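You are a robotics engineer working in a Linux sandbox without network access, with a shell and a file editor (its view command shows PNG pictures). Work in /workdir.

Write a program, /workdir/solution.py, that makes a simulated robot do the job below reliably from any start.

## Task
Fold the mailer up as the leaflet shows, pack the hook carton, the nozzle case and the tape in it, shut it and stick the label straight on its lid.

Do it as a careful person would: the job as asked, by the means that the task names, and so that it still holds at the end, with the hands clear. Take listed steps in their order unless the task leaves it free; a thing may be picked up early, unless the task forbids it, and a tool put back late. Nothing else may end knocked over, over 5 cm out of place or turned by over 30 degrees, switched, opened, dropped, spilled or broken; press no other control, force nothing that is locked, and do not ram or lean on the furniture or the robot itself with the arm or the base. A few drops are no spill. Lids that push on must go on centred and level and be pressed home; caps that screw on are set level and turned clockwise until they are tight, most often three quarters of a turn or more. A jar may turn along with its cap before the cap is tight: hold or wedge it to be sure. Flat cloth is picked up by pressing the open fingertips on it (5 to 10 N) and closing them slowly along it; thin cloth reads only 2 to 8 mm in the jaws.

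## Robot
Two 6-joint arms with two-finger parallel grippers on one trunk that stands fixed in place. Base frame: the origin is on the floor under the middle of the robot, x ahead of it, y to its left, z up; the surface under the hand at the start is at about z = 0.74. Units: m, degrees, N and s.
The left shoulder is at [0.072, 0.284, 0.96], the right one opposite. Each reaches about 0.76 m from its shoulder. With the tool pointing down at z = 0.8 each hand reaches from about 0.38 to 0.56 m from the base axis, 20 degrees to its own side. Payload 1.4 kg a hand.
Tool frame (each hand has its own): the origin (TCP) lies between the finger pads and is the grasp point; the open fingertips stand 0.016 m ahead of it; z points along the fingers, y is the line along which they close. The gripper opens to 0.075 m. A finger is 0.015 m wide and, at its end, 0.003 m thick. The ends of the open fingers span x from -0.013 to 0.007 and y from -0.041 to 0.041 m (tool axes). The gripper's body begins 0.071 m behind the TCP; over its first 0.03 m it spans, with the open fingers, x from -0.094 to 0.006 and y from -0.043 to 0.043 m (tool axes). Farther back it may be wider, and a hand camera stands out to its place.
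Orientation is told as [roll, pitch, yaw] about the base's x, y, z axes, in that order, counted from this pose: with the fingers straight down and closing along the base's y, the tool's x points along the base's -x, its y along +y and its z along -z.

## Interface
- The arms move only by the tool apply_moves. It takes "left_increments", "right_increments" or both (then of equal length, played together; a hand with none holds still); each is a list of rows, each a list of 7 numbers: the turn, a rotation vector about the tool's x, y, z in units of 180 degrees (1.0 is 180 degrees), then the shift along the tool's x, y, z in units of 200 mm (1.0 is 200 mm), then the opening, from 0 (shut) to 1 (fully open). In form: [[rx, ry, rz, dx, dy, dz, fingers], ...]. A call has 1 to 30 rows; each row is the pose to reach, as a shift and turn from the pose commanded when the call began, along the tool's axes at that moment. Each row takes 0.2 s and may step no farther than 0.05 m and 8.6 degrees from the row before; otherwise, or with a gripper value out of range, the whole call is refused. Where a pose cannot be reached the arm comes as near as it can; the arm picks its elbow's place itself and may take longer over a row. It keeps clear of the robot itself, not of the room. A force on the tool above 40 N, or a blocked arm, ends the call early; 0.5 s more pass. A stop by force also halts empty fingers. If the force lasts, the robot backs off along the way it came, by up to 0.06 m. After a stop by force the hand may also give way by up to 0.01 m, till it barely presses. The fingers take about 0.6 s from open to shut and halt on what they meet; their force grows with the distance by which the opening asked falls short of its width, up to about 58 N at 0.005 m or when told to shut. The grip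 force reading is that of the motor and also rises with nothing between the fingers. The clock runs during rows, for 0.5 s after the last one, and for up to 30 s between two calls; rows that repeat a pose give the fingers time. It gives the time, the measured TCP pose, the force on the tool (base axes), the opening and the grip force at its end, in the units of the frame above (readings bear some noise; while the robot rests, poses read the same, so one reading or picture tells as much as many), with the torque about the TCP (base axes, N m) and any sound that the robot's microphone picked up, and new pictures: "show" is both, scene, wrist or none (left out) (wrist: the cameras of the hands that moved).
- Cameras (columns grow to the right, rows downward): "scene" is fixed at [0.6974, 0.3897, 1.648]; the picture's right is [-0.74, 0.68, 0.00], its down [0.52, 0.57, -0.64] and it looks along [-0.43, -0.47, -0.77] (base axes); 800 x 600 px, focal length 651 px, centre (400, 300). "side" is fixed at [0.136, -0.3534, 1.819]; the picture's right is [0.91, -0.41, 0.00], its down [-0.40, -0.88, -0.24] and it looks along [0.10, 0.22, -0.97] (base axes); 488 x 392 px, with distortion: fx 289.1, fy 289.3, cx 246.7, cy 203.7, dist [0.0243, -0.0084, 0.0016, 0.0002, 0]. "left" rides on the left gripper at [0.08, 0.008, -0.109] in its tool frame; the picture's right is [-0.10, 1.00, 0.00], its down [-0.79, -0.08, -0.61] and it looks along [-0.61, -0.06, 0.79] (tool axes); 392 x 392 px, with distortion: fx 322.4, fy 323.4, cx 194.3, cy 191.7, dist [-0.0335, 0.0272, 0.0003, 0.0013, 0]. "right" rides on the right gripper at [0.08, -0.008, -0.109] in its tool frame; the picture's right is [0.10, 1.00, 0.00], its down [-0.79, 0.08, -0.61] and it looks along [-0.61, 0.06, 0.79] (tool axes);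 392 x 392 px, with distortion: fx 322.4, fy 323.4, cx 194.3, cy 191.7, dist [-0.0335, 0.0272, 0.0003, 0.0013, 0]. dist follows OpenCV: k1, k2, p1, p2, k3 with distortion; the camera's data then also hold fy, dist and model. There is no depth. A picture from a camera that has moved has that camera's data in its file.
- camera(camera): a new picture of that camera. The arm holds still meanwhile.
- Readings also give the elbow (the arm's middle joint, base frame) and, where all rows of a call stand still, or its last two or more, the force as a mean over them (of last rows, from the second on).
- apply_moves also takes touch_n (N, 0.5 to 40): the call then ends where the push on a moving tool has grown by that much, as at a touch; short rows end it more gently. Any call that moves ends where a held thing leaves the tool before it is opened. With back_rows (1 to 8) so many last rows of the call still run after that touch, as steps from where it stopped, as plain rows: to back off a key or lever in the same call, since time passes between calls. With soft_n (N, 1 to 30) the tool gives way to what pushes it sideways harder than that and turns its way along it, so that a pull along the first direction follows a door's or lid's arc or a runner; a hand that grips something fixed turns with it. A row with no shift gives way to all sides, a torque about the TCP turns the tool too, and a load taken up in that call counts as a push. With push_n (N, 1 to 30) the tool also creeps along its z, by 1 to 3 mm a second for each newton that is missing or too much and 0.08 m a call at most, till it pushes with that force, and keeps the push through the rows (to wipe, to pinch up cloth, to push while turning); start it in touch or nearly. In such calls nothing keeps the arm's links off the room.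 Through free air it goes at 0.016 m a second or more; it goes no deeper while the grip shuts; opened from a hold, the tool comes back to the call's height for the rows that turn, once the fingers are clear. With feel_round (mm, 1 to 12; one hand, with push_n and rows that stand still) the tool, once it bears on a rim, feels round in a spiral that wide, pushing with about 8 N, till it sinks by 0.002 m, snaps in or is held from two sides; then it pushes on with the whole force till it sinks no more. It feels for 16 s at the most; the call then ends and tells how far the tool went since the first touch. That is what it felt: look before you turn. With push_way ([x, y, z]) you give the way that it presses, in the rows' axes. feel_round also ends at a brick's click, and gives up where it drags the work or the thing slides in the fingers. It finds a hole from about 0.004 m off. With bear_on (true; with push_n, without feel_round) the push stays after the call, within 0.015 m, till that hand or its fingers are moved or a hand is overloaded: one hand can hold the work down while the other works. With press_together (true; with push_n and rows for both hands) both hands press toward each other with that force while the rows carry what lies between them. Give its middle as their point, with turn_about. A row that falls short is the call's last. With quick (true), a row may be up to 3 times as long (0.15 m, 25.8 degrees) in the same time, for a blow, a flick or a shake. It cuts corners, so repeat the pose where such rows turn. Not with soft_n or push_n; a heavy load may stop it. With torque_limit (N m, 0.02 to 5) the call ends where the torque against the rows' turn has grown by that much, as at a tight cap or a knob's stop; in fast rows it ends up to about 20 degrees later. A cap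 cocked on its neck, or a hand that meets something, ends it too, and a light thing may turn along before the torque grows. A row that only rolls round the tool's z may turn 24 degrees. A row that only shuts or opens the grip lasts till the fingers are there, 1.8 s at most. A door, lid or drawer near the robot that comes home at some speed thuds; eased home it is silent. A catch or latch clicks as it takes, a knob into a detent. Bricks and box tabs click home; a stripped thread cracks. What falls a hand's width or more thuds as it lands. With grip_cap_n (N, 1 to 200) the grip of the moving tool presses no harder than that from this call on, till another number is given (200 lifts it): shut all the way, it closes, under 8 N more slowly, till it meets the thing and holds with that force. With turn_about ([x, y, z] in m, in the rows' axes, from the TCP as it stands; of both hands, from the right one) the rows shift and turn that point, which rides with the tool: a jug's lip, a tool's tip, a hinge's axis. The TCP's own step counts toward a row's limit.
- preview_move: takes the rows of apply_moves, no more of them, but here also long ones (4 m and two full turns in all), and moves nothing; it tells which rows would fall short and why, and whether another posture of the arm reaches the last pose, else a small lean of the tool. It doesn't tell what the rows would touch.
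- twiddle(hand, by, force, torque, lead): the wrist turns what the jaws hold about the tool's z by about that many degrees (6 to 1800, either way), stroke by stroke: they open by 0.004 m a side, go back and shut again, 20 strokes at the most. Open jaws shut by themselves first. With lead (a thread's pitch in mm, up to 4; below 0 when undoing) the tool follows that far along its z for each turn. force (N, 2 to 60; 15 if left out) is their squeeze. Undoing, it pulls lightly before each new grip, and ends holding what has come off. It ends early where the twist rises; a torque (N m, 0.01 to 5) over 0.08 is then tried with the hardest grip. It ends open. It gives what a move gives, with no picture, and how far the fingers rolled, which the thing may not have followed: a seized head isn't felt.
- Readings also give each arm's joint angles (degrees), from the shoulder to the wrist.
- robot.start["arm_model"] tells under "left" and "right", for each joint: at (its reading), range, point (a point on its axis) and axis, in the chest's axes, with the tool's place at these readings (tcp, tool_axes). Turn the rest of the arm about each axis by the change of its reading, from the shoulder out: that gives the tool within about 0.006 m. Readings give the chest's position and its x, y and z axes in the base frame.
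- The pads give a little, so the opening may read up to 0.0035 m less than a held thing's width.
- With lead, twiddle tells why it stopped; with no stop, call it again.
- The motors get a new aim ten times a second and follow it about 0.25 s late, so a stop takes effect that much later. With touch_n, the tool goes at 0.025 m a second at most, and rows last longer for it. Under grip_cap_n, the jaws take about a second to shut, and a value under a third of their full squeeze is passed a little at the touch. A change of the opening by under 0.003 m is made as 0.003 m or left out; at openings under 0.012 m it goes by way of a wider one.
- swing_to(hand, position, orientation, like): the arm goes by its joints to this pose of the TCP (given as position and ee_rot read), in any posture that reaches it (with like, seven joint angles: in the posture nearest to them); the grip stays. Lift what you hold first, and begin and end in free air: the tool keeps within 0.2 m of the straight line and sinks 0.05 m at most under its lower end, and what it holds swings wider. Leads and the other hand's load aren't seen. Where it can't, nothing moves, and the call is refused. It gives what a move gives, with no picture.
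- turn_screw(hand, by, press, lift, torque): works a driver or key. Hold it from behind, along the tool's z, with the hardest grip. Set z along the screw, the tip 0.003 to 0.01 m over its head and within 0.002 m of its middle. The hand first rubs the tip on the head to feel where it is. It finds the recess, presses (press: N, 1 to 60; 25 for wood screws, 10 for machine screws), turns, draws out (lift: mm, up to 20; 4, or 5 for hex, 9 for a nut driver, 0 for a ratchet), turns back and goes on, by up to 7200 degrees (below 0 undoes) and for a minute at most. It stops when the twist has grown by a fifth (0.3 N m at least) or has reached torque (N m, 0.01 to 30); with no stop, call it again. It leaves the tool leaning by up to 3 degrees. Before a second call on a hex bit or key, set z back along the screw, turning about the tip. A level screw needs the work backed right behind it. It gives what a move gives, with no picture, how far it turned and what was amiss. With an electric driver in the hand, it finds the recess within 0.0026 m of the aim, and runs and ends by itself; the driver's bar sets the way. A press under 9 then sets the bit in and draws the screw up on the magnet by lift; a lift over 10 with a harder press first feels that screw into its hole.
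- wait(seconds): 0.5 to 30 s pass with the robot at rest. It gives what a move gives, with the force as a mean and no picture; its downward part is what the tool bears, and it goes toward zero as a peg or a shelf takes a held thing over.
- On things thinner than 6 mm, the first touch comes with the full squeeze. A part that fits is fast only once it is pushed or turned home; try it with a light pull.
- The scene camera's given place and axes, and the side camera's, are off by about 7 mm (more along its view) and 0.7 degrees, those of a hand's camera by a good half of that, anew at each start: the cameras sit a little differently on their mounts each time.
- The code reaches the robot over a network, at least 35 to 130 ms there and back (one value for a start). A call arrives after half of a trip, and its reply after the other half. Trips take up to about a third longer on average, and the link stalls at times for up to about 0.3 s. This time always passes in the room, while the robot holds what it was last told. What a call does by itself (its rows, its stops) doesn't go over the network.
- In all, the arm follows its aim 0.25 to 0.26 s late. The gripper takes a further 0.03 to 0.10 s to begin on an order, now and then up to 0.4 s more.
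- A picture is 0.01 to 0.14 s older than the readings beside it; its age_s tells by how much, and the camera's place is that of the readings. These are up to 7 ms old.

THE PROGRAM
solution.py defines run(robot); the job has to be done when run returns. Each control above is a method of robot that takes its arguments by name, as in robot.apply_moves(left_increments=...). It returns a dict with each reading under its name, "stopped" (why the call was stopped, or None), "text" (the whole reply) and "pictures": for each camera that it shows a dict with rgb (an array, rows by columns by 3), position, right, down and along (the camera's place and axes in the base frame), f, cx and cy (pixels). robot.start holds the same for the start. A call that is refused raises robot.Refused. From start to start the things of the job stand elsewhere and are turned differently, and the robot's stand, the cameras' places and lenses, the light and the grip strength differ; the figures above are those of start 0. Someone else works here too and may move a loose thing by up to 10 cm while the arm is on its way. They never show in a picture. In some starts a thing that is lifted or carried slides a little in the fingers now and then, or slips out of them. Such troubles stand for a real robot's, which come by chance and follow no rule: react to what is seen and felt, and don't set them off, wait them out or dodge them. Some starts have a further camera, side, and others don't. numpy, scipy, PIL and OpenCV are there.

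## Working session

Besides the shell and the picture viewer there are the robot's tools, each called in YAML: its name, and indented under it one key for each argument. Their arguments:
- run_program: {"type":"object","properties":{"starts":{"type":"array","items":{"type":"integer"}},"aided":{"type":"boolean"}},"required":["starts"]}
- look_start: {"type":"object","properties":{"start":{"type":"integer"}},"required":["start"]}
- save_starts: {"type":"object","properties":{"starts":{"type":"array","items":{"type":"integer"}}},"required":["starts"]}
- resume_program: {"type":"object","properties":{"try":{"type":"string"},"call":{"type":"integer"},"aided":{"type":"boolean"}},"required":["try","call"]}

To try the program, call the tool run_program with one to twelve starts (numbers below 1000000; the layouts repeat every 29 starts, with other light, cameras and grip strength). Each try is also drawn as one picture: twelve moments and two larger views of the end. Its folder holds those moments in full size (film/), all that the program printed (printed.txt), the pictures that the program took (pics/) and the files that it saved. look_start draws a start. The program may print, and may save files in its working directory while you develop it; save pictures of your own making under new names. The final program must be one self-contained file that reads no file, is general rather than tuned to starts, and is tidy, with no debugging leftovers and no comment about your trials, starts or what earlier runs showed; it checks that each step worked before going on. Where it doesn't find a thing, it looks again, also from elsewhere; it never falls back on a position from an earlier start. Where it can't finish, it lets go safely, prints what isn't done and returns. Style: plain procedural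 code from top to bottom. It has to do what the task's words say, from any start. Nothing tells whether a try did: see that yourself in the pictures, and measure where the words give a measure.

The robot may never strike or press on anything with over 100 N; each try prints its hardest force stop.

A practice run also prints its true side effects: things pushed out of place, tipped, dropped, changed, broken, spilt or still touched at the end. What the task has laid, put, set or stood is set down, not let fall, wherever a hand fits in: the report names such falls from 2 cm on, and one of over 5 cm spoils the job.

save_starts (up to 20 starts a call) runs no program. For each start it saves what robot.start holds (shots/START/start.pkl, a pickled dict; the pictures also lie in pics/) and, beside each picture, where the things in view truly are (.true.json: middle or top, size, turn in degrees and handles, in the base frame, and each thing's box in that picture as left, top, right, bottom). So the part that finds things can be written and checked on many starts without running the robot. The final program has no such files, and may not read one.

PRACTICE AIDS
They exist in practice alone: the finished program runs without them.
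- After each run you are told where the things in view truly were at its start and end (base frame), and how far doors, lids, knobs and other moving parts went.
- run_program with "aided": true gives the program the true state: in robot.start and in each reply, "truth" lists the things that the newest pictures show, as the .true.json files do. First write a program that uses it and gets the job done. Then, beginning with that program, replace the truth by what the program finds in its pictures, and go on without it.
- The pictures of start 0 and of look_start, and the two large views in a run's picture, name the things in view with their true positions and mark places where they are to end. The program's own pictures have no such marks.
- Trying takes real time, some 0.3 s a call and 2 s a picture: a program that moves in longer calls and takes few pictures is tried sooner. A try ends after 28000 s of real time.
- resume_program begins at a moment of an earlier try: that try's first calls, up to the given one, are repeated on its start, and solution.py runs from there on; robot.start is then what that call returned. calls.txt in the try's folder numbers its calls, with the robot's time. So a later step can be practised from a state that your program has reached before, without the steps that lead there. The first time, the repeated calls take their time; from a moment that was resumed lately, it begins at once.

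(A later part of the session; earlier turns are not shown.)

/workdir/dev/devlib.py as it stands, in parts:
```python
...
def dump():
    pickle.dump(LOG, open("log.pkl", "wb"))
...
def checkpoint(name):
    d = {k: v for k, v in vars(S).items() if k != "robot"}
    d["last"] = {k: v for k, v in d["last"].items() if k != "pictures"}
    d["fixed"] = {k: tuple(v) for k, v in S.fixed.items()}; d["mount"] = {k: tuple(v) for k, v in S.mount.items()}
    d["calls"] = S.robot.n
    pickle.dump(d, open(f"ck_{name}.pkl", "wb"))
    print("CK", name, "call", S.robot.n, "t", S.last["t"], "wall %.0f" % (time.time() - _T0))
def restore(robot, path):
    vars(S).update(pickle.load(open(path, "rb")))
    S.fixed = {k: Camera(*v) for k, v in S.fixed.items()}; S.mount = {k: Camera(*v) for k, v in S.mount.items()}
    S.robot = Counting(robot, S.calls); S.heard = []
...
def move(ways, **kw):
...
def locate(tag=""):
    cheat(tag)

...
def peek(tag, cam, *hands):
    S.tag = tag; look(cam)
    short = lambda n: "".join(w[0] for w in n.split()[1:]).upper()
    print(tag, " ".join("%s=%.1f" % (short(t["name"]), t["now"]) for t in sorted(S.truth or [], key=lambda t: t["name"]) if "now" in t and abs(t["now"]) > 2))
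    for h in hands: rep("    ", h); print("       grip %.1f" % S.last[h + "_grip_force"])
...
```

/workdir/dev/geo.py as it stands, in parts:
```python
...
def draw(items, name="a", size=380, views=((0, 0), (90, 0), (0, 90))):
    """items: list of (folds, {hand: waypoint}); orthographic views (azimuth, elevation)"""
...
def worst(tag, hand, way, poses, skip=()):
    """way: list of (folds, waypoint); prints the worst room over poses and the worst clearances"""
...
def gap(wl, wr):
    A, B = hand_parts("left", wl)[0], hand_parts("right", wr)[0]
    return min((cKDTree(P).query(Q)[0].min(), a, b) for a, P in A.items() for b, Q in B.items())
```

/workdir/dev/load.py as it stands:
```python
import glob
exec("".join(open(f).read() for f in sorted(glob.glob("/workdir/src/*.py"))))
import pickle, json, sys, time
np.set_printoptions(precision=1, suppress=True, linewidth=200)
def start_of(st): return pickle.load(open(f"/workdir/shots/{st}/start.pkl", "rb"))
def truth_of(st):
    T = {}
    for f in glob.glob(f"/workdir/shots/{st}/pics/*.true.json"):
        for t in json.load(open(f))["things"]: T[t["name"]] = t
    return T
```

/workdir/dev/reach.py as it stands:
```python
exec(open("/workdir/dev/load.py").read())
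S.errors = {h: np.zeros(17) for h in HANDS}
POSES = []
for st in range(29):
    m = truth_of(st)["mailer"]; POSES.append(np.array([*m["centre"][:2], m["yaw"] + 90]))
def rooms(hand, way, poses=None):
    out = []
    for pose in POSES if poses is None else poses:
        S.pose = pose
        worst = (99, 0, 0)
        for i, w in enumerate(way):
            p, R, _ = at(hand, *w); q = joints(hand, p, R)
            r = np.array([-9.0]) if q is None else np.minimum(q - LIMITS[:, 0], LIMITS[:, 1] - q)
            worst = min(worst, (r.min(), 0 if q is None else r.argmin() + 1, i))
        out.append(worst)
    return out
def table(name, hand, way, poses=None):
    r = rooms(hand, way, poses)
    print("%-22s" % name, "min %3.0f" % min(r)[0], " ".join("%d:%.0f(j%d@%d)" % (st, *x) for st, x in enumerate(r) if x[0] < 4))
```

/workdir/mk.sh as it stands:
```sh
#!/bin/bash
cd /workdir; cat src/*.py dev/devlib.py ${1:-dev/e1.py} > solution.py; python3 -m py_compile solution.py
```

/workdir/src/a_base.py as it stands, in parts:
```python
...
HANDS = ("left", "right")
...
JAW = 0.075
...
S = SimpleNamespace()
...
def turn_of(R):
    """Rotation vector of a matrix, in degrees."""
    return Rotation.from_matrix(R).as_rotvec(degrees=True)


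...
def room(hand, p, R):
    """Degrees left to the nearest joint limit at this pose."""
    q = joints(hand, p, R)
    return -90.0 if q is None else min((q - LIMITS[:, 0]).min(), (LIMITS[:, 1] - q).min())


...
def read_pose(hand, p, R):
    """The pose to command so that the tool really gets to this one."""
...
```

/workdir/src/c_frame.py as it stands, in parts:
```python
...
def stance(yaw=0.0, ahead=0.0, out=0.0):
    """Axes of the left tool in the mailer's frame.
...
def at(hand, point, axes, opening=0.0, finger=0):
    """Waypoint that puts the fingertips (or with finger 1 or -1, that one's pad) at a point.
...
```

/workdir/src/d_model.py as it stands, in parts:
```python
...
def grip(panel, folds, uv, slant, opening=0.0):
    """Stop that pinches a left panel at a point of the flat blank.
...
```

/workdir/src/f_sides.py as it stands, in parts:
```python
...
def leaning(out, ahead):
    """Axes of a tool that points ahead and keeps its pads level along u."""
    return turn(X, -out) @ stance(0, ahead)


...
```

View /workdir/v/a.png

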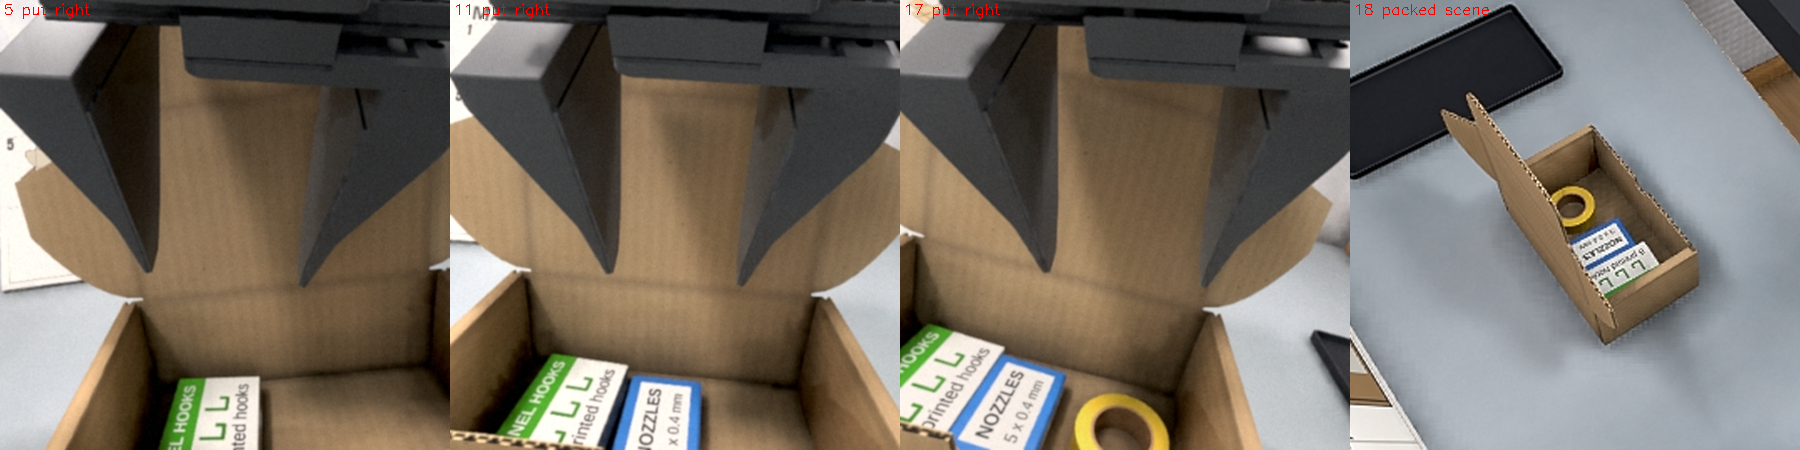

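```bash
cd /workdir && cat > dev/t4.py <<'E'
exec(open("/workdir/dev/geo.py").read())
BOX = {"back": 89, "front": 89}
for h in HANDS: BOX.update({h + " front ear": 90, h + " back ear": 90, h + " outer": 90, h + " top": 81, h + " inner": 99})
def wing(lid, bend, slant, op=0):
    f = dict(BOX, lid=lid); f["left wing"] = f["right wing"] = bend
    return f, grip("left wing", f, (186.5, 118), slant, op)
way = [wing(0, 0, 50, 40), wing(0, 45, 50), wing(0, 93, 50), wing(20, 93, 55), wing(35, 92, 62), wing(45, 91, 66), wing(55, 91, 68)]
poses = [(0.38, 0, 0), (0.43, 0, 0), (0.43, -0.1, 0), (0.43, 0.08, 0), (0.46, 0, 0)]
for p in poses:
    print(p)
    for h in HANDS: worst(h, h, way, [p], skip=("wing",))
S.pose = np.array([0.43, 0, 0.])
print([gap(w, w) for f, w in way])
draw([(f, {"left": w, "right": w}) for f, w in way[::2]])
E
python3 dev/t4.py
```

```text
(0.38, 0, 0)
left     0 room  42 j4 (0.38, 0, 0) | 35 finger/lid; 40 finger/flap; 48 house/flap
left     1 room  51 j3 (0.38, 0, 0) | 29 finger/lid; 33 finger/flap; 45 house/flap
left     2 room  58 j3 (0.38, 0, 0) | 28 finger/flap; 28 finger/lid; 34 house/flap
left     3 room  39 j3 (0.38, 0, 0) | 20 finger/flap; 25 finger/lid; 26 house/flap
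left     4 room  29 j3 (0.38, 0, 0) | 10 finger/flap; 13 arm/body; 17 house/flap
left     5 room  24 j3 (0.38, 0, 0) | -10 arm/body; -8 cyl/body; 4 finger/flap
left     6 room  18 j4 (0.38, 0, 0) | -35 arm/body; -22 cyl/body; 1 finger/flap
right    0 room  42 j4 (0.38, 0, 0) | 35 finger/lid; 40 finger/flap; 48 house/flap
right    1 room  51 j3 (0.38, 0, 0) | 29 finger/lid; 33 finger/flap; 45 house/flap
right    2 room  58 j3 (0.38, 0, 0) | 28 finger/flap; 28 finger/lid; 34 house/flap
right    3 room  39 j3 (0.38, 0, 0) | 20 finger/flap; 25 finger/lid; 26 house/flap
right    4 room  29 j3 (0.38, 0, 0) | 10 finger/flap; 13 arm/body; 17 house/flap
right    5 room  24 j3 (0.38, 0, 0) | -10 arm/body; -8 cyl/body; 4 finger/flap
right    6 room  18 j4 (0.38, 0, 0) | -35 arm/body; -22 cyl/body; 1 finger/flap
(0.43, 0, 0)
left     0 room  34 j4 (0.43, 0, 0) | 35 finger/lid; 40 finger/flap; 48 house/flap
left     1 room  63 j3 (0.43, 0, 0) | 29 finger/lid; 33 finger/flap; 45 house/flap
left     2 room  65 j5 (0.43, 0, 0) | 28 finger/flap; 28 finger/lid; 34 house/flap
left     3 room  46 j3 (0.43, 0, 0) | 20 finger/flap; 25 finger/lid; 26 house/flap
left     4 room  36 j3 (0.43, 0, 0) | 10 finger/flap; 17 house/flap; 20 finger/lid
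left     5 room  30 j3 (0.43, 0, 0) | 4 finger/flap; 13 house/flap; 15 finger/left top
left     6 room  17 j4 (0.43, 0, 0) | -12 arm/body; 1 finger/flap; 1 cam/table
right    0 room  34 j4 (0.43, 0, 0) | 35 finger/lid; 40 finger/flap; 48 house/flap
right    1 room  63 j3 (0.43, 0, 0) | 29 finger/lid; 33 finger/flap; 45 house/flap
right    2 room  65 j5 (0.43, 0, 0) | 28 finger/flap; 28 finger/lid; 34 house/flap
right    3 room  46 j3 (0.43, 0, 0) | 20 finger/flap; 25 finger/lid; 26 house/flap
right    4 room  36 j3 (0.43, 0, 0) | 10 finger/flap; 17 house/flap; 20 finger/lid
right    5 room  30 j3 (0.43, 0, 0) | 4 finger/flap; 13 house/flap; 15 finger/right top
right    6 room  17 j4 (0.43, 0, 0) | -12 arm/body; 1 finger/flap; 1 cam/table
(0.43, -0.1, 0)
left     0 room  40 j4 (0.43, -0.1, 0) | 35 finger/lid; 40 finger/flap; 48 house/flap
left     1 room  73 j4 (0.43, -0.1, 0) | 29 finger/lid; 33 finger/flap; 45 house/flap
left     2 room  55 j4 (0.43, -0.1, 0) | 28 finger/flap; 28 finger/lid; 34 house/flap
left     3 room  47 j5 (0.43, -0.1, 0) | 20 finger/flap; 25 finger/lid; 26 house/flap
left     4 room  40 j5 (0.43, -0.1, 0) | 10 finger/flap; 17 house/flap; 20 finger/lid
left     5 room  36 j5 (0.43, -0.1, 0) | 4 finger/flap; 13 house/flap; 15 finger/left top
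left     6 room  30 j5 (0.43, -0.1, 0) | -0 arm/body; 1 finger/flap; 1 cam/table
right    0 room  22 j4 (0.43, -0.1, 0) | 35 finger/lid; 40 finger/flap; 48 house/flap
right    1 room  59 j3 (0.43, -0.1, 0) | 29 finger/lid; 33 finger/flap; 45 house/flap
right    2 room  54 j3 (0.43, -0.1, 0) | 28 finger/flap; 28 finger/lid; 34 house/flap
right    3 room  31 j3 (0.43, -0.1, 0) | 20 finger/flap; 25 finger/lid; 26 house/flap
right    4 room  20 j3 (0.43, -0.1, 0) | 10 finger/flap; 17 house/flap; 20 finger/lid
right    5 room  14 j3 (0.43, -0.1, 0) | 4 finger/flap; 7 arm/body; 13 house/flap
right    6 room  -5 j4 (0.43, -0.1, 0) | -27 arm/body; 1 finger/flap; 1 cam/table
(0.43, 0.08, 0)
left     0 room  25 j4 (0.43, 0.08, 0) | 35 finger/lid; 40 finger/flap; 48 house/flap
left     1 room  59 j3 (0.43, 0.08, 0) | 29 finger/lid; 33 finger/flap; 45 house/flap
left     2 room  56 j3 (0.43, 0.08, 0) | 28 finger/flap; 28 finger/lid; 34 house/flap
left     3 room  34 j3 (0.43, 0.08, 0) | 20 finger/flap; 25 finger/lid; 26 house/flap
left     4 room  23 j3 (0.43, 0.08, 0) | 10 finger/flap; 17 house/flap; 20 finger/lid
left     5 room  17 j3 (0.43, 0.08, 0) | 4 finger/flap; 11 arm/body; 13 house/flap
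left     6 room  -0 j4 (0.43, 0.08, 0) | -24 arm/body; 1 finger/flap; 1 cam/table
right    0 room  39 j4 (0.43, 0.08, 0) | 35 finger/lid; 40 finger/flap; 48 house/flap
right    1 room  72 j3 (0.43, 0.08, 0) | 29 finger/lid; 33 finger/flap; 45 house/flap
right    2 room  58 j4 (0.43, 0.08, 0) | 28 finger/flap; 28 finger/lid; 34 house/flap
right    3 room  48 j5 (0.43, 0.08, 0) | 20 finger/flap; 25 finger/lid; 26 house/flap
right    4 room  42 j5 (0.43, 0.08, 0) | 10 finger/flap; 17 house/flap; 20 finger/lid
right    5 room  37 j5 (0.43, 0.08, 0) | 4 finger/flap; 13 house/flap; 15 finger/right top
right    6 room  32 j5 (0.43, 0.08, 0) | -2 arm/body; 1 finger/flap; 1 cam/table
(0.46, 0, 0)
left     0 room  28 j4 (0.46, 0, 0) | 35 finger/lid; 40 finger/flap; 48 house/flap
left     1 room  71 j3 (0.46, 0, 0) | 29 finger/lid; 33 finger/flap; 45 house/flap
left     2 room  66 j5 (0.46, 0, 0) | 28 finger/flap; 28 finger/lid; 34 house/flap
left     3 room  52 j3 (0.46, 0, 0) | 20 finger/flap; 25 finger/lid; 26 house/flap
left     4 room  41 j3 (0.46, 0, 0) | 10 finger/flap; 17 house/flap; 20 finger/lid
left     5 room  35 j3 (0.46, 0, 0) | 4 finger/flap; 13 house/flap; 15 finger/left top
left     6 room  18 j4 (0.46, 0, 0) | 1 finger/flap; 1 cam/table; 3 finger/left top
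right    0 room  28 j4 (0.46, 0, 0) | 35 finger/lid; 40 finger/flap; 48 house/flap
right    1 room  71 j3 (0.46, 0, 0) | 29 finger/lid; 33 finger/flap; 45 house/flap
right    2 room  66 j5 (0.46, 0, 0) | 28 finger/flap; 28 finger/lid; 34 house/flap
right    3 room  52 j3 (0.46, 0, 0) | 20 finger/flap; 25 finger/lid; 26 house/flap
right    4 room  41 j3 (0.46, 0, 0) | 10 finger/flap; 17 house/flap; 20 finger/lid
right    5 room  35 j3 (0.46, 0, 0) | 4 finger/flap; 13 house/flap; 15 finger/right top
right    6 room  18 j4 (0.46, 0, 0) | 1 finger/flap; 1 cam/table; 3 finger/right top
[(np.float64(203.82868877908993), 'house', 'house'), (np.float64(131.64484595823345), 'house', 'house'), (np.float64(28.211936939920356), 'arm', 'arm'), (np.float64(31.661007422241155), 'arm', 'arm'), (np.float64(40.86870092428782), 'arm', 'arm'), (np.float64(49.51082237925465), 'arm', 'arm'), (np.float64(59.951333440000276), 'arm', 'arm')]
```

View /workdir/v/a.png

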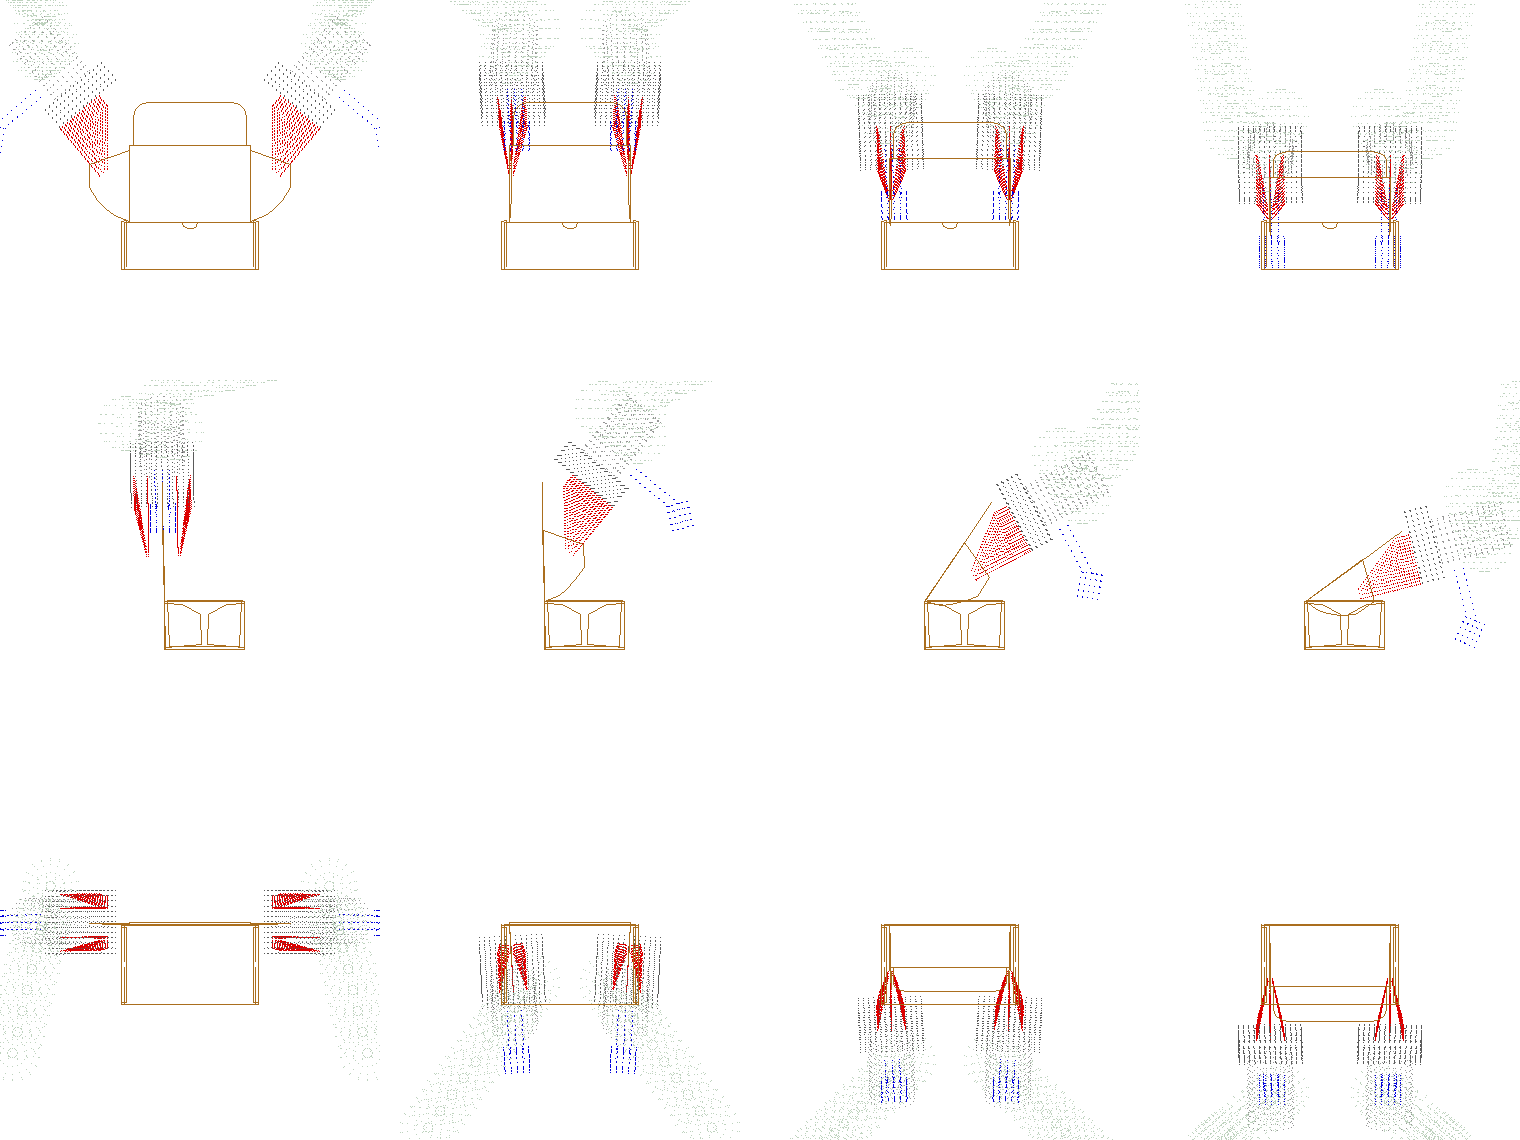

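```bash
cd /workdir && cat > src/h_lid.py <<'E'
# ---------------------------------------------------------------- the lid

def trace_both(way, **options):
    return move({hand: [at(hand, *stop) for stop in way] for hand in HANDS}, **options)


def tuck_wings():
    """Pinch both wings, fold them square and tip the lid till they are well inside the side walls."""
    def stop(lid, bend, opening=0, back=0, down=0):
        point, axes, _ = grip("left wing", {"back": S.folds["back"], "lid": lid, "left wing": bend}, (186, 118), 62)
        return point - back * axes[:, 2] - down * Z, axes, opening

    trace_both([stop(0, -5, 45, 70)])
    trace_both([stop(0, -5, 45)], step=0.02)
    trace_both([stop(0, -5)], rest=3, grip_cap_n=200)
    peek("pinched", "scene", *HANDS)
    trace_both([stop(0, bend, down=1) for bend in np.linspace(0, 92, 8)])
    peek("folded", "scene", *HANDS)
    trace_both([stop(lid, 92, down=2) for lid in (8, 16, 24)], swing=4)
    peek("24", "scene", *HANDS)
    trace_both([stop(lid, 91, down=2) for lid in (32, 40, 46)], swing=4)
    peek("46", "scene", *HANDS)
    trace_both([stop(46, 90, 14)], rest=2)
    peek("open", "scene", *HANDS)
    trace_both([stop(46, 90, 14, 40)])
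    point, axes, _ = stop(46, 90, 14, 40)
    trace_both([(point + [0, 60, 15], axes, 14), ((-20, 190, 170), stance(0, 30, 20), 14)])
E
cat > dev/e2.py <<'E'
def run(robot):
    restore(robot, "/workdir/runs/078_start28/ck_i.pkl")
    tuck_wings(); locate("wings"); checkpoint("j")
    dump()
E
./mk.sh dev/e2.py
```

```text
(no output)
```

resume_program:
  try: "078_start28"
  call: 304
  aided: true

```text
start 28: the program ran to its end; ended at 408 s after 7 calls; force stops 0; side effects: order box right dust is still touched; order box left dust is still touched; order box flap is still touched; picture: runs/079_start28/film.png
truly, at the start (base frame, m): mailer middle [0.33, 0.002, 0.741], turned -86.0 degrees; hook carton middle [0.574, -0.285, 0.752], turned -83.0 degrees; mailer inside top [0.334, 0.002, 0.743], turned -86.0 degrees; nozzle case middle [0.494, -0.289, 0.752], turned -93.0 degrees; tape middle [0.414, -0.293, 0.752], turned 93.0 degrees; label middle [0.349, 0.374, 0.815], turned -88.0 degrees; mailer left outer wall middle [0.321, 0.127, 0.741], turned to -0.0 degrees (shut 90.0, open 0.0); mailer left wall top middle [0.319, 0.163, 0.741], turned to 0.0 degrees (shut 90.0, open 0.0); mailer left back ear middle [0.407, 0.121, 0.741], turned to 0.0 degrees (shut 90.0, open 0.0); mailer left front ear middle [0.237, 0.109, 0.741], turned to -0.0 degrees (shut 90.0, open 0.0); mailer left inner wall middle [0.316, 0.198, 0.741], turned to 0.0 degrees (shut 90.0, open 0.0); mailer back wall middle [0.416, 0.007, 0.741], turned to -0.0 degrees (shut 90.0, open 0.0); mailer front wall middle [0.244, -0.004, 0.741], turned to 0.0 degrees (shut 90.0, open 0.0); mailer left lid wing middle [0.494, 0.119, 0.741], turned to 0.0 degrees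 (shut 90.0, open 0.0); mailer lid middle [0.501, 0.013, 0.741], turned to -0.0 degrees (shut 90.0, open 0.0); mailer right outer wall middle [0.338, -0.124, 0.741], turned to -0.0 degrees (shut 90.0, open 0.0)
truly, at the end (base frame, m): mailer middle [0.439, -0.011, 0.742], turned -82.0 degrees; hook carton middle [0.435, 0.038, 0.751], turned 5.0 degrees; nozzle case middle [0.44, -0.005, 0.752], turned 5.0 degrees; tape middle [0.452, -0.062, 0.752], turned 104.0 degrees; label middle [0.349, 0.374, 0.815], turned -88.0 degrees; mailer left lid wing middle [0.456, 0.076, 0.858], turned to 88.3 degrees (shut 90.0, open 0.0); mailer right lid wing middle [0.479, -0.086, 0.86], turned to 94.9 degrees (shut 90.0, open 0.0); mailer left wall top middle [0.427, 0.079, 0.807], turned to 80.5 degrees (shut 90.0, open 0.0); mailer right wall top middle [0.452, -0.1, 0.808], turned to 81.1 degrees (shut 90.0, open 0.0); mailer lid middle [0.491, -0.003, 0.86], turned to 1.6 degrees (shut 90.0, open 0.0); mailer tuck flap middle [0.493, -0.002, 0.941], turned to -7.3 degrees (shut 90.0, open 0.0); mailer left outer wall middle [0.426, 0.082, 0.774], turned to 89.6 degrees (shut 90.0, open 0.0); mailer right inner wall middle [0.451, -0.097, 0.777], turned to 98.2 degrees (shut 90.0, open 0.0); mailer right outer wall middle [0.452, -0.104, 0.776], turned to 89.6 degrees (shut 90.0, open 0.0); mailer back wall middle [0.493, -0.003, 0.775], turned to 89.9 degrees (shut 90.0, open 0.0); mailer front wall middle [0.385, -0.019, 0.774], turned to 89.3 degrees (shut 90.0, open 0.0)
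truly, parts that move: mailer left outer wall turns from 90 (shut) to 0 (open) degrees: -0 at the start, -0 to 89.6 on the way, 89.6 at the end; mailer left wall top turns from 90 (shut) to 0 (open) degrees: 0 at the start, 0 to 80.5 on the way, 80.5 at the end; mailer left back ear turns from 90 (shut) to 0 (open) degrees: 0 at the start, 0 to 0 on the way, 0 at the end; mailer left front ear turns from 90 (shut) to 0 (open) degrees: -0 at the start, -0 to -0 on the way, -0 at the end; mailer left inner wall turns from 90 (shut) to 0 (open) degrees: 0 at the start, 0 to 0 on the way, 0 at the end; mailer back wall turns from 90 (shut) to 0 (open) degrees: -0 at the start, -0 to 89.9 on the way, 89.9 at the end; mailer front wall turns from 90 (shut) to 0 (open) degrees: 0 at the start, 0 to 89.3 on the way, 89.3 at the end; mailer left lid wing turns from 90 (shut) to 0 (open) degrees: 0 at the start, -3.9 to 91.3 on the way, 88.3 at the end
ROOM right [-2]
pinched BW=89.4 FW=89.3 LLW=-3.9 LOW=89.6 LWT=80.5 RIW=98.2 RLW=-5.9 ROW=89.6 RWT=81.1
     l tip [ 59.7 117.9 134. ] lag [-0.2  0.1  0.6] rot [0. 0. 0.] F [ 0.7  1.6 -0.4] op 2.1 
       grip 57.2
     r tip [  57.2 -119.7  134.4] lag [-2.7 -1.8  0.9] rot [-0.   0.3 -0.1] F [-0.1 -0.9  0.2] op 2.1 
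       grip 56.7
folded BW=89.4 FW=89.3 LLW=91.3 LOW=89.6 LWT=80.5 RIW=98.2 RLW=90.9 ROW=89.6 RWT=81.1 TF=-6.4
     l tip [ 21.4  81.4 135.1] lag [0.  0.2 1.8] rot [-0.1 -0.3 -0.6] F [ 0.   2.2 -1.4] op 2.1 
       grip 56.8
     r tip [ 20.4 -81.8 136.1] lag [-1.  -0.6  2.9] rot [-0.2  0.   0.5] F [5.1 1.3 2. ] op 2.1 
       grip 57.2
SHORT None ['right hand out of reach, approached as far as the arm can: row 1 (row 1: the arm would meet the other arm; short by 0.005 m and 3.0 degrees)']
```

```bash
cd /workdir && python3 dev/show.py 079 "[0,1]" 700 2 && ls runs/079_start28/film runs/079_start28/pics
```

```text
runs/079_start28/film:
00_332s.png
01_350s.png
02_350s.png
03_369s.png
04_369s.png
05_389s.png
06_389s.png
07_403s.png
08_403s.png
09_407s.png
10_407s.png
11_408s.png

runs/079_start28/pics:
351_side.json
351_side.png
355_scene.json
355_scene.png
357_scene.json
357_scene.png
```

View /workdir/v/a.png

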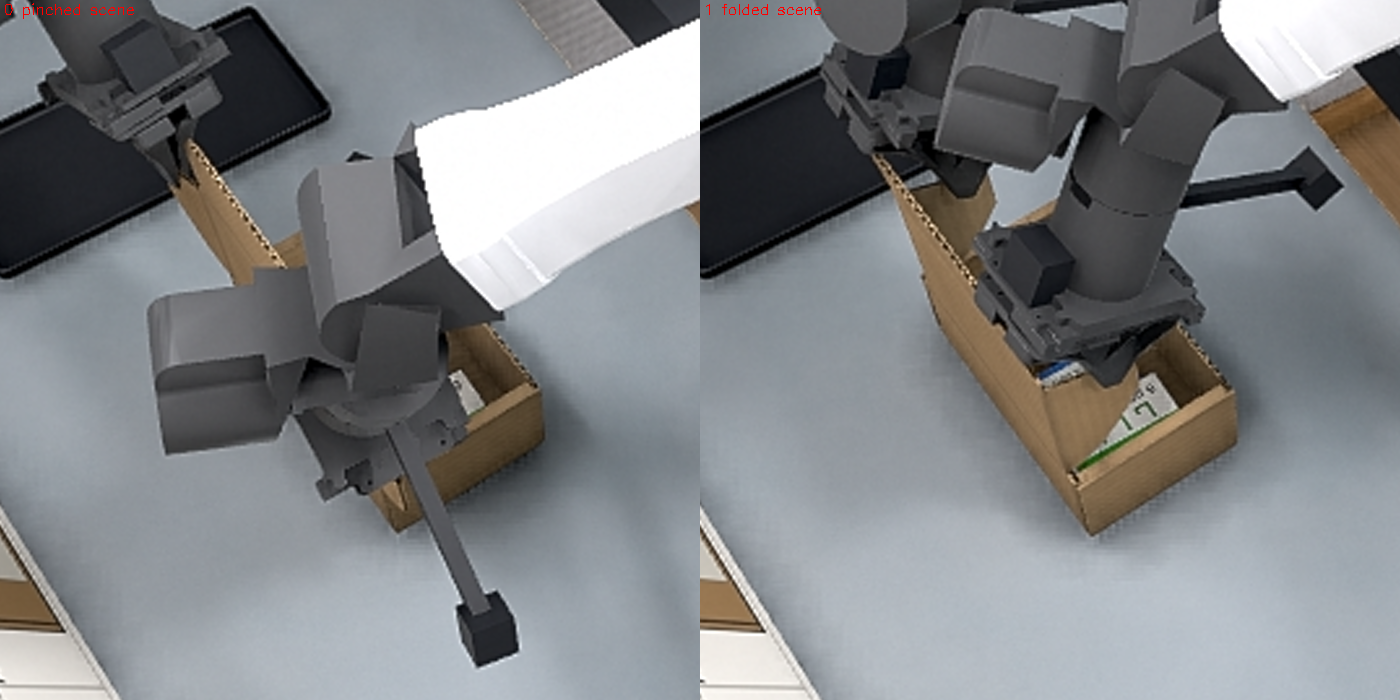

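View /workdir/runs/079_start28/film.png

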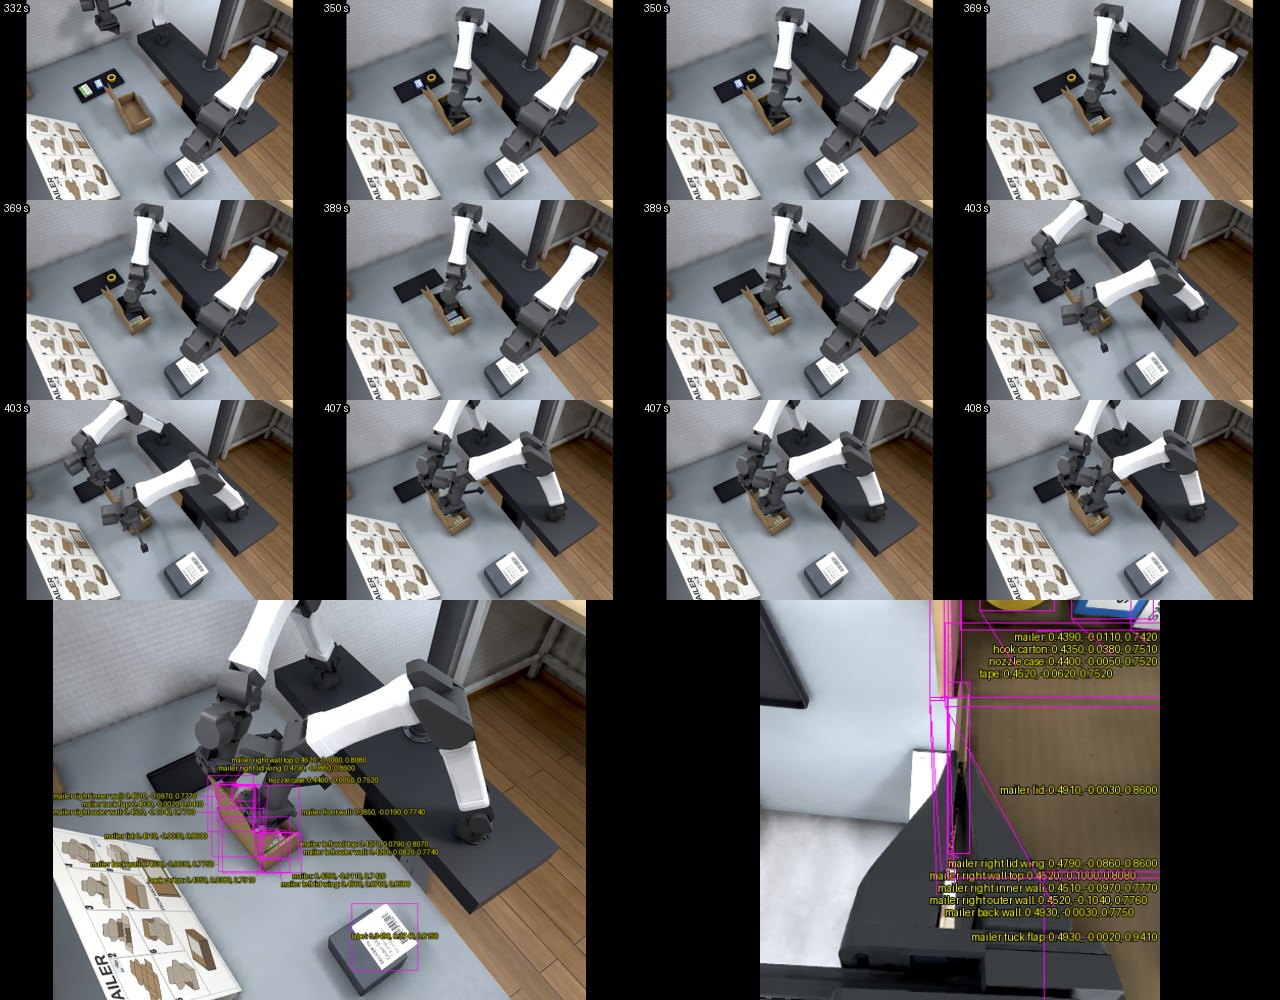

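```bash
cd /workdir && cat > dev/e3.py <<'E'
def preview2(ways):
    inc = {}
    for hand, stops in ways.items():
        p0, R0 = S.command[hand]; rows = []
        for st in stops:
            p, R, op = at(hand, *st); p, R = read_pose(hand, p, R)
            rows.append([*(turn_of(R0.T @ R) / 180), *(R0.T @ (p - p0) / 0.2), op / JAW])
        inc[hand + "_increments"] = rows
    return S.robot.preview_move(**inc)["text"]
def run(robot):
    restore(robot, "/workdir/runs/078_start28/ck_i.pkl")
    st = lambda lid, bend, slant: grip("left wing", {"back": 89, "lid": lid, "left wing": bend}, (186, 118), slant)
    first = True
    for pose in ((0.43, 0, 0), (0.46, 0, 0), (0.43, -0.06, 0)):
        S.pose = np.array(pose, float)
        for sl, sr in ((62, 62), (50, 50), (40, 40), (62, 45)):
            out = []
            for lid in (0, 15, 30, 45):
                bends = list(range(82, 106, 2))
                t = preview2({h: [st(0, 40, s), st(lid, 75, s)] + [st(lid, b, s) for b in bends] for h, s in (("left", sl), ("right", sr))})
                if first: print(t[:900]); first = False
                m = re.findall(r"row (\d+): ([^;)]*)", t)
                out.append("ok" if not m else "%s %s" % ((bends[int(m[0][0]) - 3] if int(m[0][0]) > 2 else "r" + m[0][0]), m[0][1][-14:]))
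            print(pose, sl, sr, out)
E
./mk.sh dev/e3.py
```

```text
(no output)
```

resume_program:
  try: "078_start28"
  call: 304
  aided: true

```text
start 28: the program ran to its end; ended at 402 s after 48 calls; force stops 0; side effects: none; picture: runs/080_start28/film.png
truly, at the start (base frame, m): mailer middle [0.33, 0.002, 0.741], turned -86.0 degrees; hook carton middle [0.574, -0.285, 0.752], turned -83.0 degrees; mailer inside top [0.334, 0.002, 0.743], turned -86.0 degrees; nozzle case middle [0.494, -0.289, 0.752], turned -93.0 degrees; tape middle [0.414, -0.293, 0.752], turned 93.0 degrees; label middle [0.349, 0.374, 0.815], turned -88.0 degrees; mailer left outer wall middle [0.321, 0.127, 0.741], turned to -0.0 degrees (shut 90.0, open 0.0); mailer left wall top middle [0.319, 0.163, 0.741], turned to 0.0 degrees (shut 90.0, open 0.0); mailer left back ear middle [0.407, 0.121, 0.741], turned to 0.0 degrees (shut 90.0, open 0.0); mailer left front ear middle [0.237, 0.109, 0.741], turned to -0.0 degrees (shut 90.0, open 0.0); mailer left inner wall middle [0.316, 0.198, 0.741], turned to 0.0 degrees (shut 90.0, open 0.0); mailer back wall middle [0.416, 0.007, 0.741], turned to -0.0 degrees (shut 90.0, open 0.0); mailer front wall middle [0.244, -0.004, 0.741], turned to 0.0 degrees (shut 90.0, open 0.0); mailer left lid wing middle [0.494, 0.119, 0.741], turned to 0.0 degrees (shut 90.0, open 0.0); mailer lid middle [0.501, 0.013, 0.741], turned to -0.0 degrees (shut 90.0, open 0.0); mailer right outer wall middle [0.338, -0.124, 0.741], turned to -0.0 degrees (shut 90.0, open 0.0)
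truly, at the end (base frame, m): mailer middle [0.43, -0.008, 0.741], turned -87.0 degrees; hook carton middle [0.431, 0.044, 0.751], turned -2.0 degrees; mailer inside top [0.434, -0.007, 0.743], turned -87.0 degrees; nozzle case middle [0.432, 0.0, 0.751], turned -2.0 degrees; tape middle [0.436, -0.056, 0.751], turned 94.0 degrees; label middle [0.349, 0.374, 0.815], turned -88.0 degrees; label feeder middle [0.386, 0.375, 0.777], turned -88.0 degrees; order tray middle [0.494, -0.289, 0.746], turned -87.0 degrees; mailer left lid wing middle [0.481, 0.101, 0.859], turned to 0.0 degrees (shut 90.0, open 0.0); mailer right wall top middle [0.435, -0.098, 0.807], turned to 81.1 degrees (shut 90.0, open 0.0); mailer right lid wing middle [0.5, -0.109, 0.859], turned to -16.3 degrees (shut 90.0, open 0.0); mailer left wall top middle [0.425, 0.082, 0.807], turned to 80.5 degrees (shut 90.0, open 0.0); mailer right outer wall middle [0.436, -0.101, 0.774], turned to 89.6 degrees (shut 90.0, open 0.0); mailer left outer wall middle [0.425, 0.086, 0.774], turned to 89.6 degrees (shut 90.0, open 0.0); mailer right inner wall middle [0.435, -0.094, 0.776], turned to 98.2 degrees (shut 90.0, open 0.0); mailer tuck flap middle [0.49, -0.004, 0.94], turned to -0.1 degrees (shut 90.0, open 0.0)
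truly, parts that move: mailer left outer wall turns from 90 (shut) to 0 (open) degrees: -0 at the start, -0 to 89.6 on the way, 89.6 at the end; mailer left wall top turns from 90 (shut) to 0 (open) degrees: 0 at the start, 0 to 80.5 on the way, 80.5 at the end; mailer left back ear turns from 90 (shut) to 0 (open) degrees: 0 at the start, 0 to 0 on the way, 0 at the end; mailer left front ear turns from 90 (shut) to 0 (open) degrees: -0 at the start, -0 to -0 on the way, -0 at the end; mailer left inner wall turns from 90 (shut) to 0 (open) degrees: 0 at the start, 0 to 0 on the way, 0 at the end; mailer back wall turns from 90 (shut) to 0 (open) degrees: -0 at the start, -0 to -0 on the way, -0 at the end; mailer front wall turns from 90 (shut) to 0 (open) degrees: 0 at the start, 0 to 0 on the way, 0 at the end; mailer left lid wing turns from 90 (shut) to 0 (open) degrees: 0 at the start, 0 to 0 on the way, 0 at the end
every row is in reach
(0.43, 0, 0) 62 62 ['ok', 'ok', 'ok', 'ok']
(0.43, 0, 0) 50 50 ['ok', 'ok', 'ok', 'r2 t the shoulder']
(0.43, 0, 0) 40 40 ['ok', 'ok', 'ok', 'r2 t the shoulder']
(0.43, 0, 0) 62 45 ['ok', 'ok', 'ok', 'r2 t the shoulder']
(0.46, 0, 0) 62 62 ['ok', 'ok', 'ok', 'ok']
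(0.46, 0, 0) 50 50 ['ok', 'ok', 'ok', 'r2 t the shoulder']
(0.46, 0, 0) 40 40 ['ok', 'ok', 'ok', 'r2 t the shoulder']
(0.46, 0, 0) 62 45 ['ok', 'ok', 'ok', 'r2 t the shoulder']
(0.43, -0.06, 0) 62 62 ['ok', 'ok', 'ok', 'ok']
(0.43, -0.06, 0) 50 50 ['ok', 'ok', 'ok', 'r2 t the shoulder']
(0.43, -0.06, 0) 40 40 ['ok', 'ok', 'ok', 'r2 t the shoulder']
(0.43, -0.06, 0) 62 45 ['ok', 'ok', 'ok', 'r2 t the shoulder']
```

```bash
cd /workdir && cat > dev/t5.py <<'E'
exec(open("/workdir/dev/geo.py").read())
st = lambda lid, bend, slant, uv=(186, 118): grip("left wing", {"back": 89, "lid": lid, "left wing": bend}, uv, slant)
S.pose = np.array([0.437, -0.007, 5.])
print("failed", [gap(st(l, 92, 62), st(l, 92, 62)) for l in (0, 4, 8)])
S.pose = np.array([0.425, -0.01, -2.])
print("roll fail", gap(((-10, 52, 77), leaning(-5, 28), 10), ((-8, 90, 2), leaning(0, 28), 0)), gap(((-10, 52, 77), leaning(0, 28), 10), ((-8, 90, 2), leaning(0, 28), 0)))
print("roll ok", gap(((-10, 52, 77), leaning(-5, 28), 10), ((11, 90, 10), leaning(0, 40), 0)), gap(((-10, 52, 77), leaning(0, 28), 10), ((8, 90, 14), leaning(0, 44), 0)))
for pose in ((0.43, 0, 0), (0.47, 0, 0), (0.47, -0.06, 0)):
    S.pose = np.array(pose, float)
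    for l, r in (((62,), (62,)), ((56,), (56,)), ((64, (192, 116)), (52, (180, 120))), ((66, (192, 116)), (48, (180, 120)))):
        print(pose, l, r, [round(gap(st(lid, b, *l), st(lid, b, *r))[0]) for lid, b in ((0, 85), (0, 89), (0, 92), (12, 92), (24, 92), (40, 92))], "room", [round(min(room(h, *at(h, *st(lid, b, *s))[:2]) for h, s in (("left", l), ("right", r)))) for lid, b in ((0, 0), (0, 45), (35, 90), (40, 90), (45, 90))])
E
python3 dev/t5.py
```

```text
failed [(np.float64(35.284535007142196), 'arm', 'arm'), (np.float64(34.852044851086966), 'arm', 'arm'), (np.float64(34.61758750525523), 'arm', 'arm')]
roll fail (np.float64(23.638228036898926), 'house', 'arm') (np.float64(34.98500119865334), 'house', 'arm')
roll ok (np.float64(26.176100151017987), 'arm', 'arm') (np.float64(39.191634380966555), 'house', 'arm')
(0.43, 0, 0) (62,) (62,) [57, 45, 35, 34, 36, 45] room [28, 55, 35, 31, 28]
(0.43, 0, 0) (56,) (56,) [61, 46, 34, 34, 37, 51] room [31, 64, 31, 28, 14]
(0.43, 0, 0) (64, (192, 116)) (52, (180, 120)) [70, 56, 46, 46, 48, 57] room [25, 50, 29, 17, 1]
(0.43, 0, 0) (66, (192, 116)) (48, (180, 120)) [78, 65, 55, 54, 56, 68] room [24, 47, 22, 6, -11]
(0.47, 0, 0) (62,) (62,) [61, 49, 39, 39, 41, 51] room [18, 50, 42, 38, 32]
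(0.47, 0, 0) (56,) (56,) [65, 50, 38, 39, 43, 56] room [22, 60, 38, 31, 16]
(0.47, 0, 0) (64, (192, 116)) (52, (180, 120)) [73, 60, 50, 50, 53, 62] room [15, 45, 34, 19, 5]
(0.47, 0, 0) (66, (192, 116)) (48, (180, 120)) [82, 68, 58, 59, 61, 73] room [14, 42, 23, 9, -6]
(0.47, -0.06, 0) (62,) (62,) [62, 50, 40, 40, 42, 51] room [14, 48, 33, 28, 23]
(0.47, -0.06, 0) (56,) (56,) [66, 51, 39, 40, 44, 56] room [18, 59, 28, 22, 7]
(0.47, -0.06, 0) (64, (192, 116)) (52, (180, 120)) [72, 59, 49, 49, 52, 61] room [7, 42, 25, 10, -5]
(0.47, -0.06, 0) (66, (192, 116)) (48, (180, 120)) [80, 67, 57, 57, 60, 70] room [0, 38, 15, -1, -15]
```

```bash
cd /workdir && cat > src/h_lid.py <<'E'
# ---------------------------------------------------------------- the lid

# Where and at what slant each hand takes its wing: unlike, so that the wrists pass each other.
WING_GRIPS = {"left": ((190, 118), 62), "right": ((182, 119), 52)}


def tuck_wings():
    """Pinch both wings, fold them square and tip the lid till they are well inside the side walls."""
    def waypoint(hand, lid, bend, opening=0, off=(0, 0, 0)):
        folds = {"back": S.folds["back"], "lid": lid, "left wing": bend}
        point, axes, _ = grip("left wing", folds, *WING_GRIPS[hand])
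        return at(hand, point + off, axes, opening)

    def both(*stops, **options):
        move({hand: [waypoint(hand, *stop) for stop in stops] for hand in HANDS}, **options)

    both((0, -5, 45, (0, 45, 15)))
    both((0, -5, 45), step=0.02)
    both((0, -5), rest=3, grip_cap_n=200)
    S.pose = np.array([0.45, np.clip(S.pose[1], -0.03, 0.03), 0])
    both((0, 0), step=0.015)
    peek("pinched", "scene", *HANDS)
    both(*[(0, bend) for bend in np.linspace(0, 91, 8)])
    peek("folded", "scene", *HANDS)
    both(*[(lid, 91, 0, -Z) for lid in (8, 16, 24)], swing=4)
    peek("24", "scene", *HANDS)
    both(*[(lid, 90, 0, -Z) for lid in (32, 41)], swing=4)
    peek("41", "scene", *HANDS)
    both((41, 90, 14), rest=2)
    peek("open", "scene", *HANDS)
    both((41, 90, 14, (-45, 0, 5)), (30, 90, 14, (-55, 70, 20)))
    move({hand: [at(hand, (-40, 200, 160), stance(0, 30, 20), 14)] for hand in HANDS})
E
cat > dev/e2.py <<'E'
def run(robot):
    restore(robot, "/workdir/runs/078_start28/ck_i.pkl")
    locate()
    tuck_wings(); locate("wings"); checkpoint("j")
    dump()
E
./mk.sh dev/e2.py
```

```text
(no output)
```

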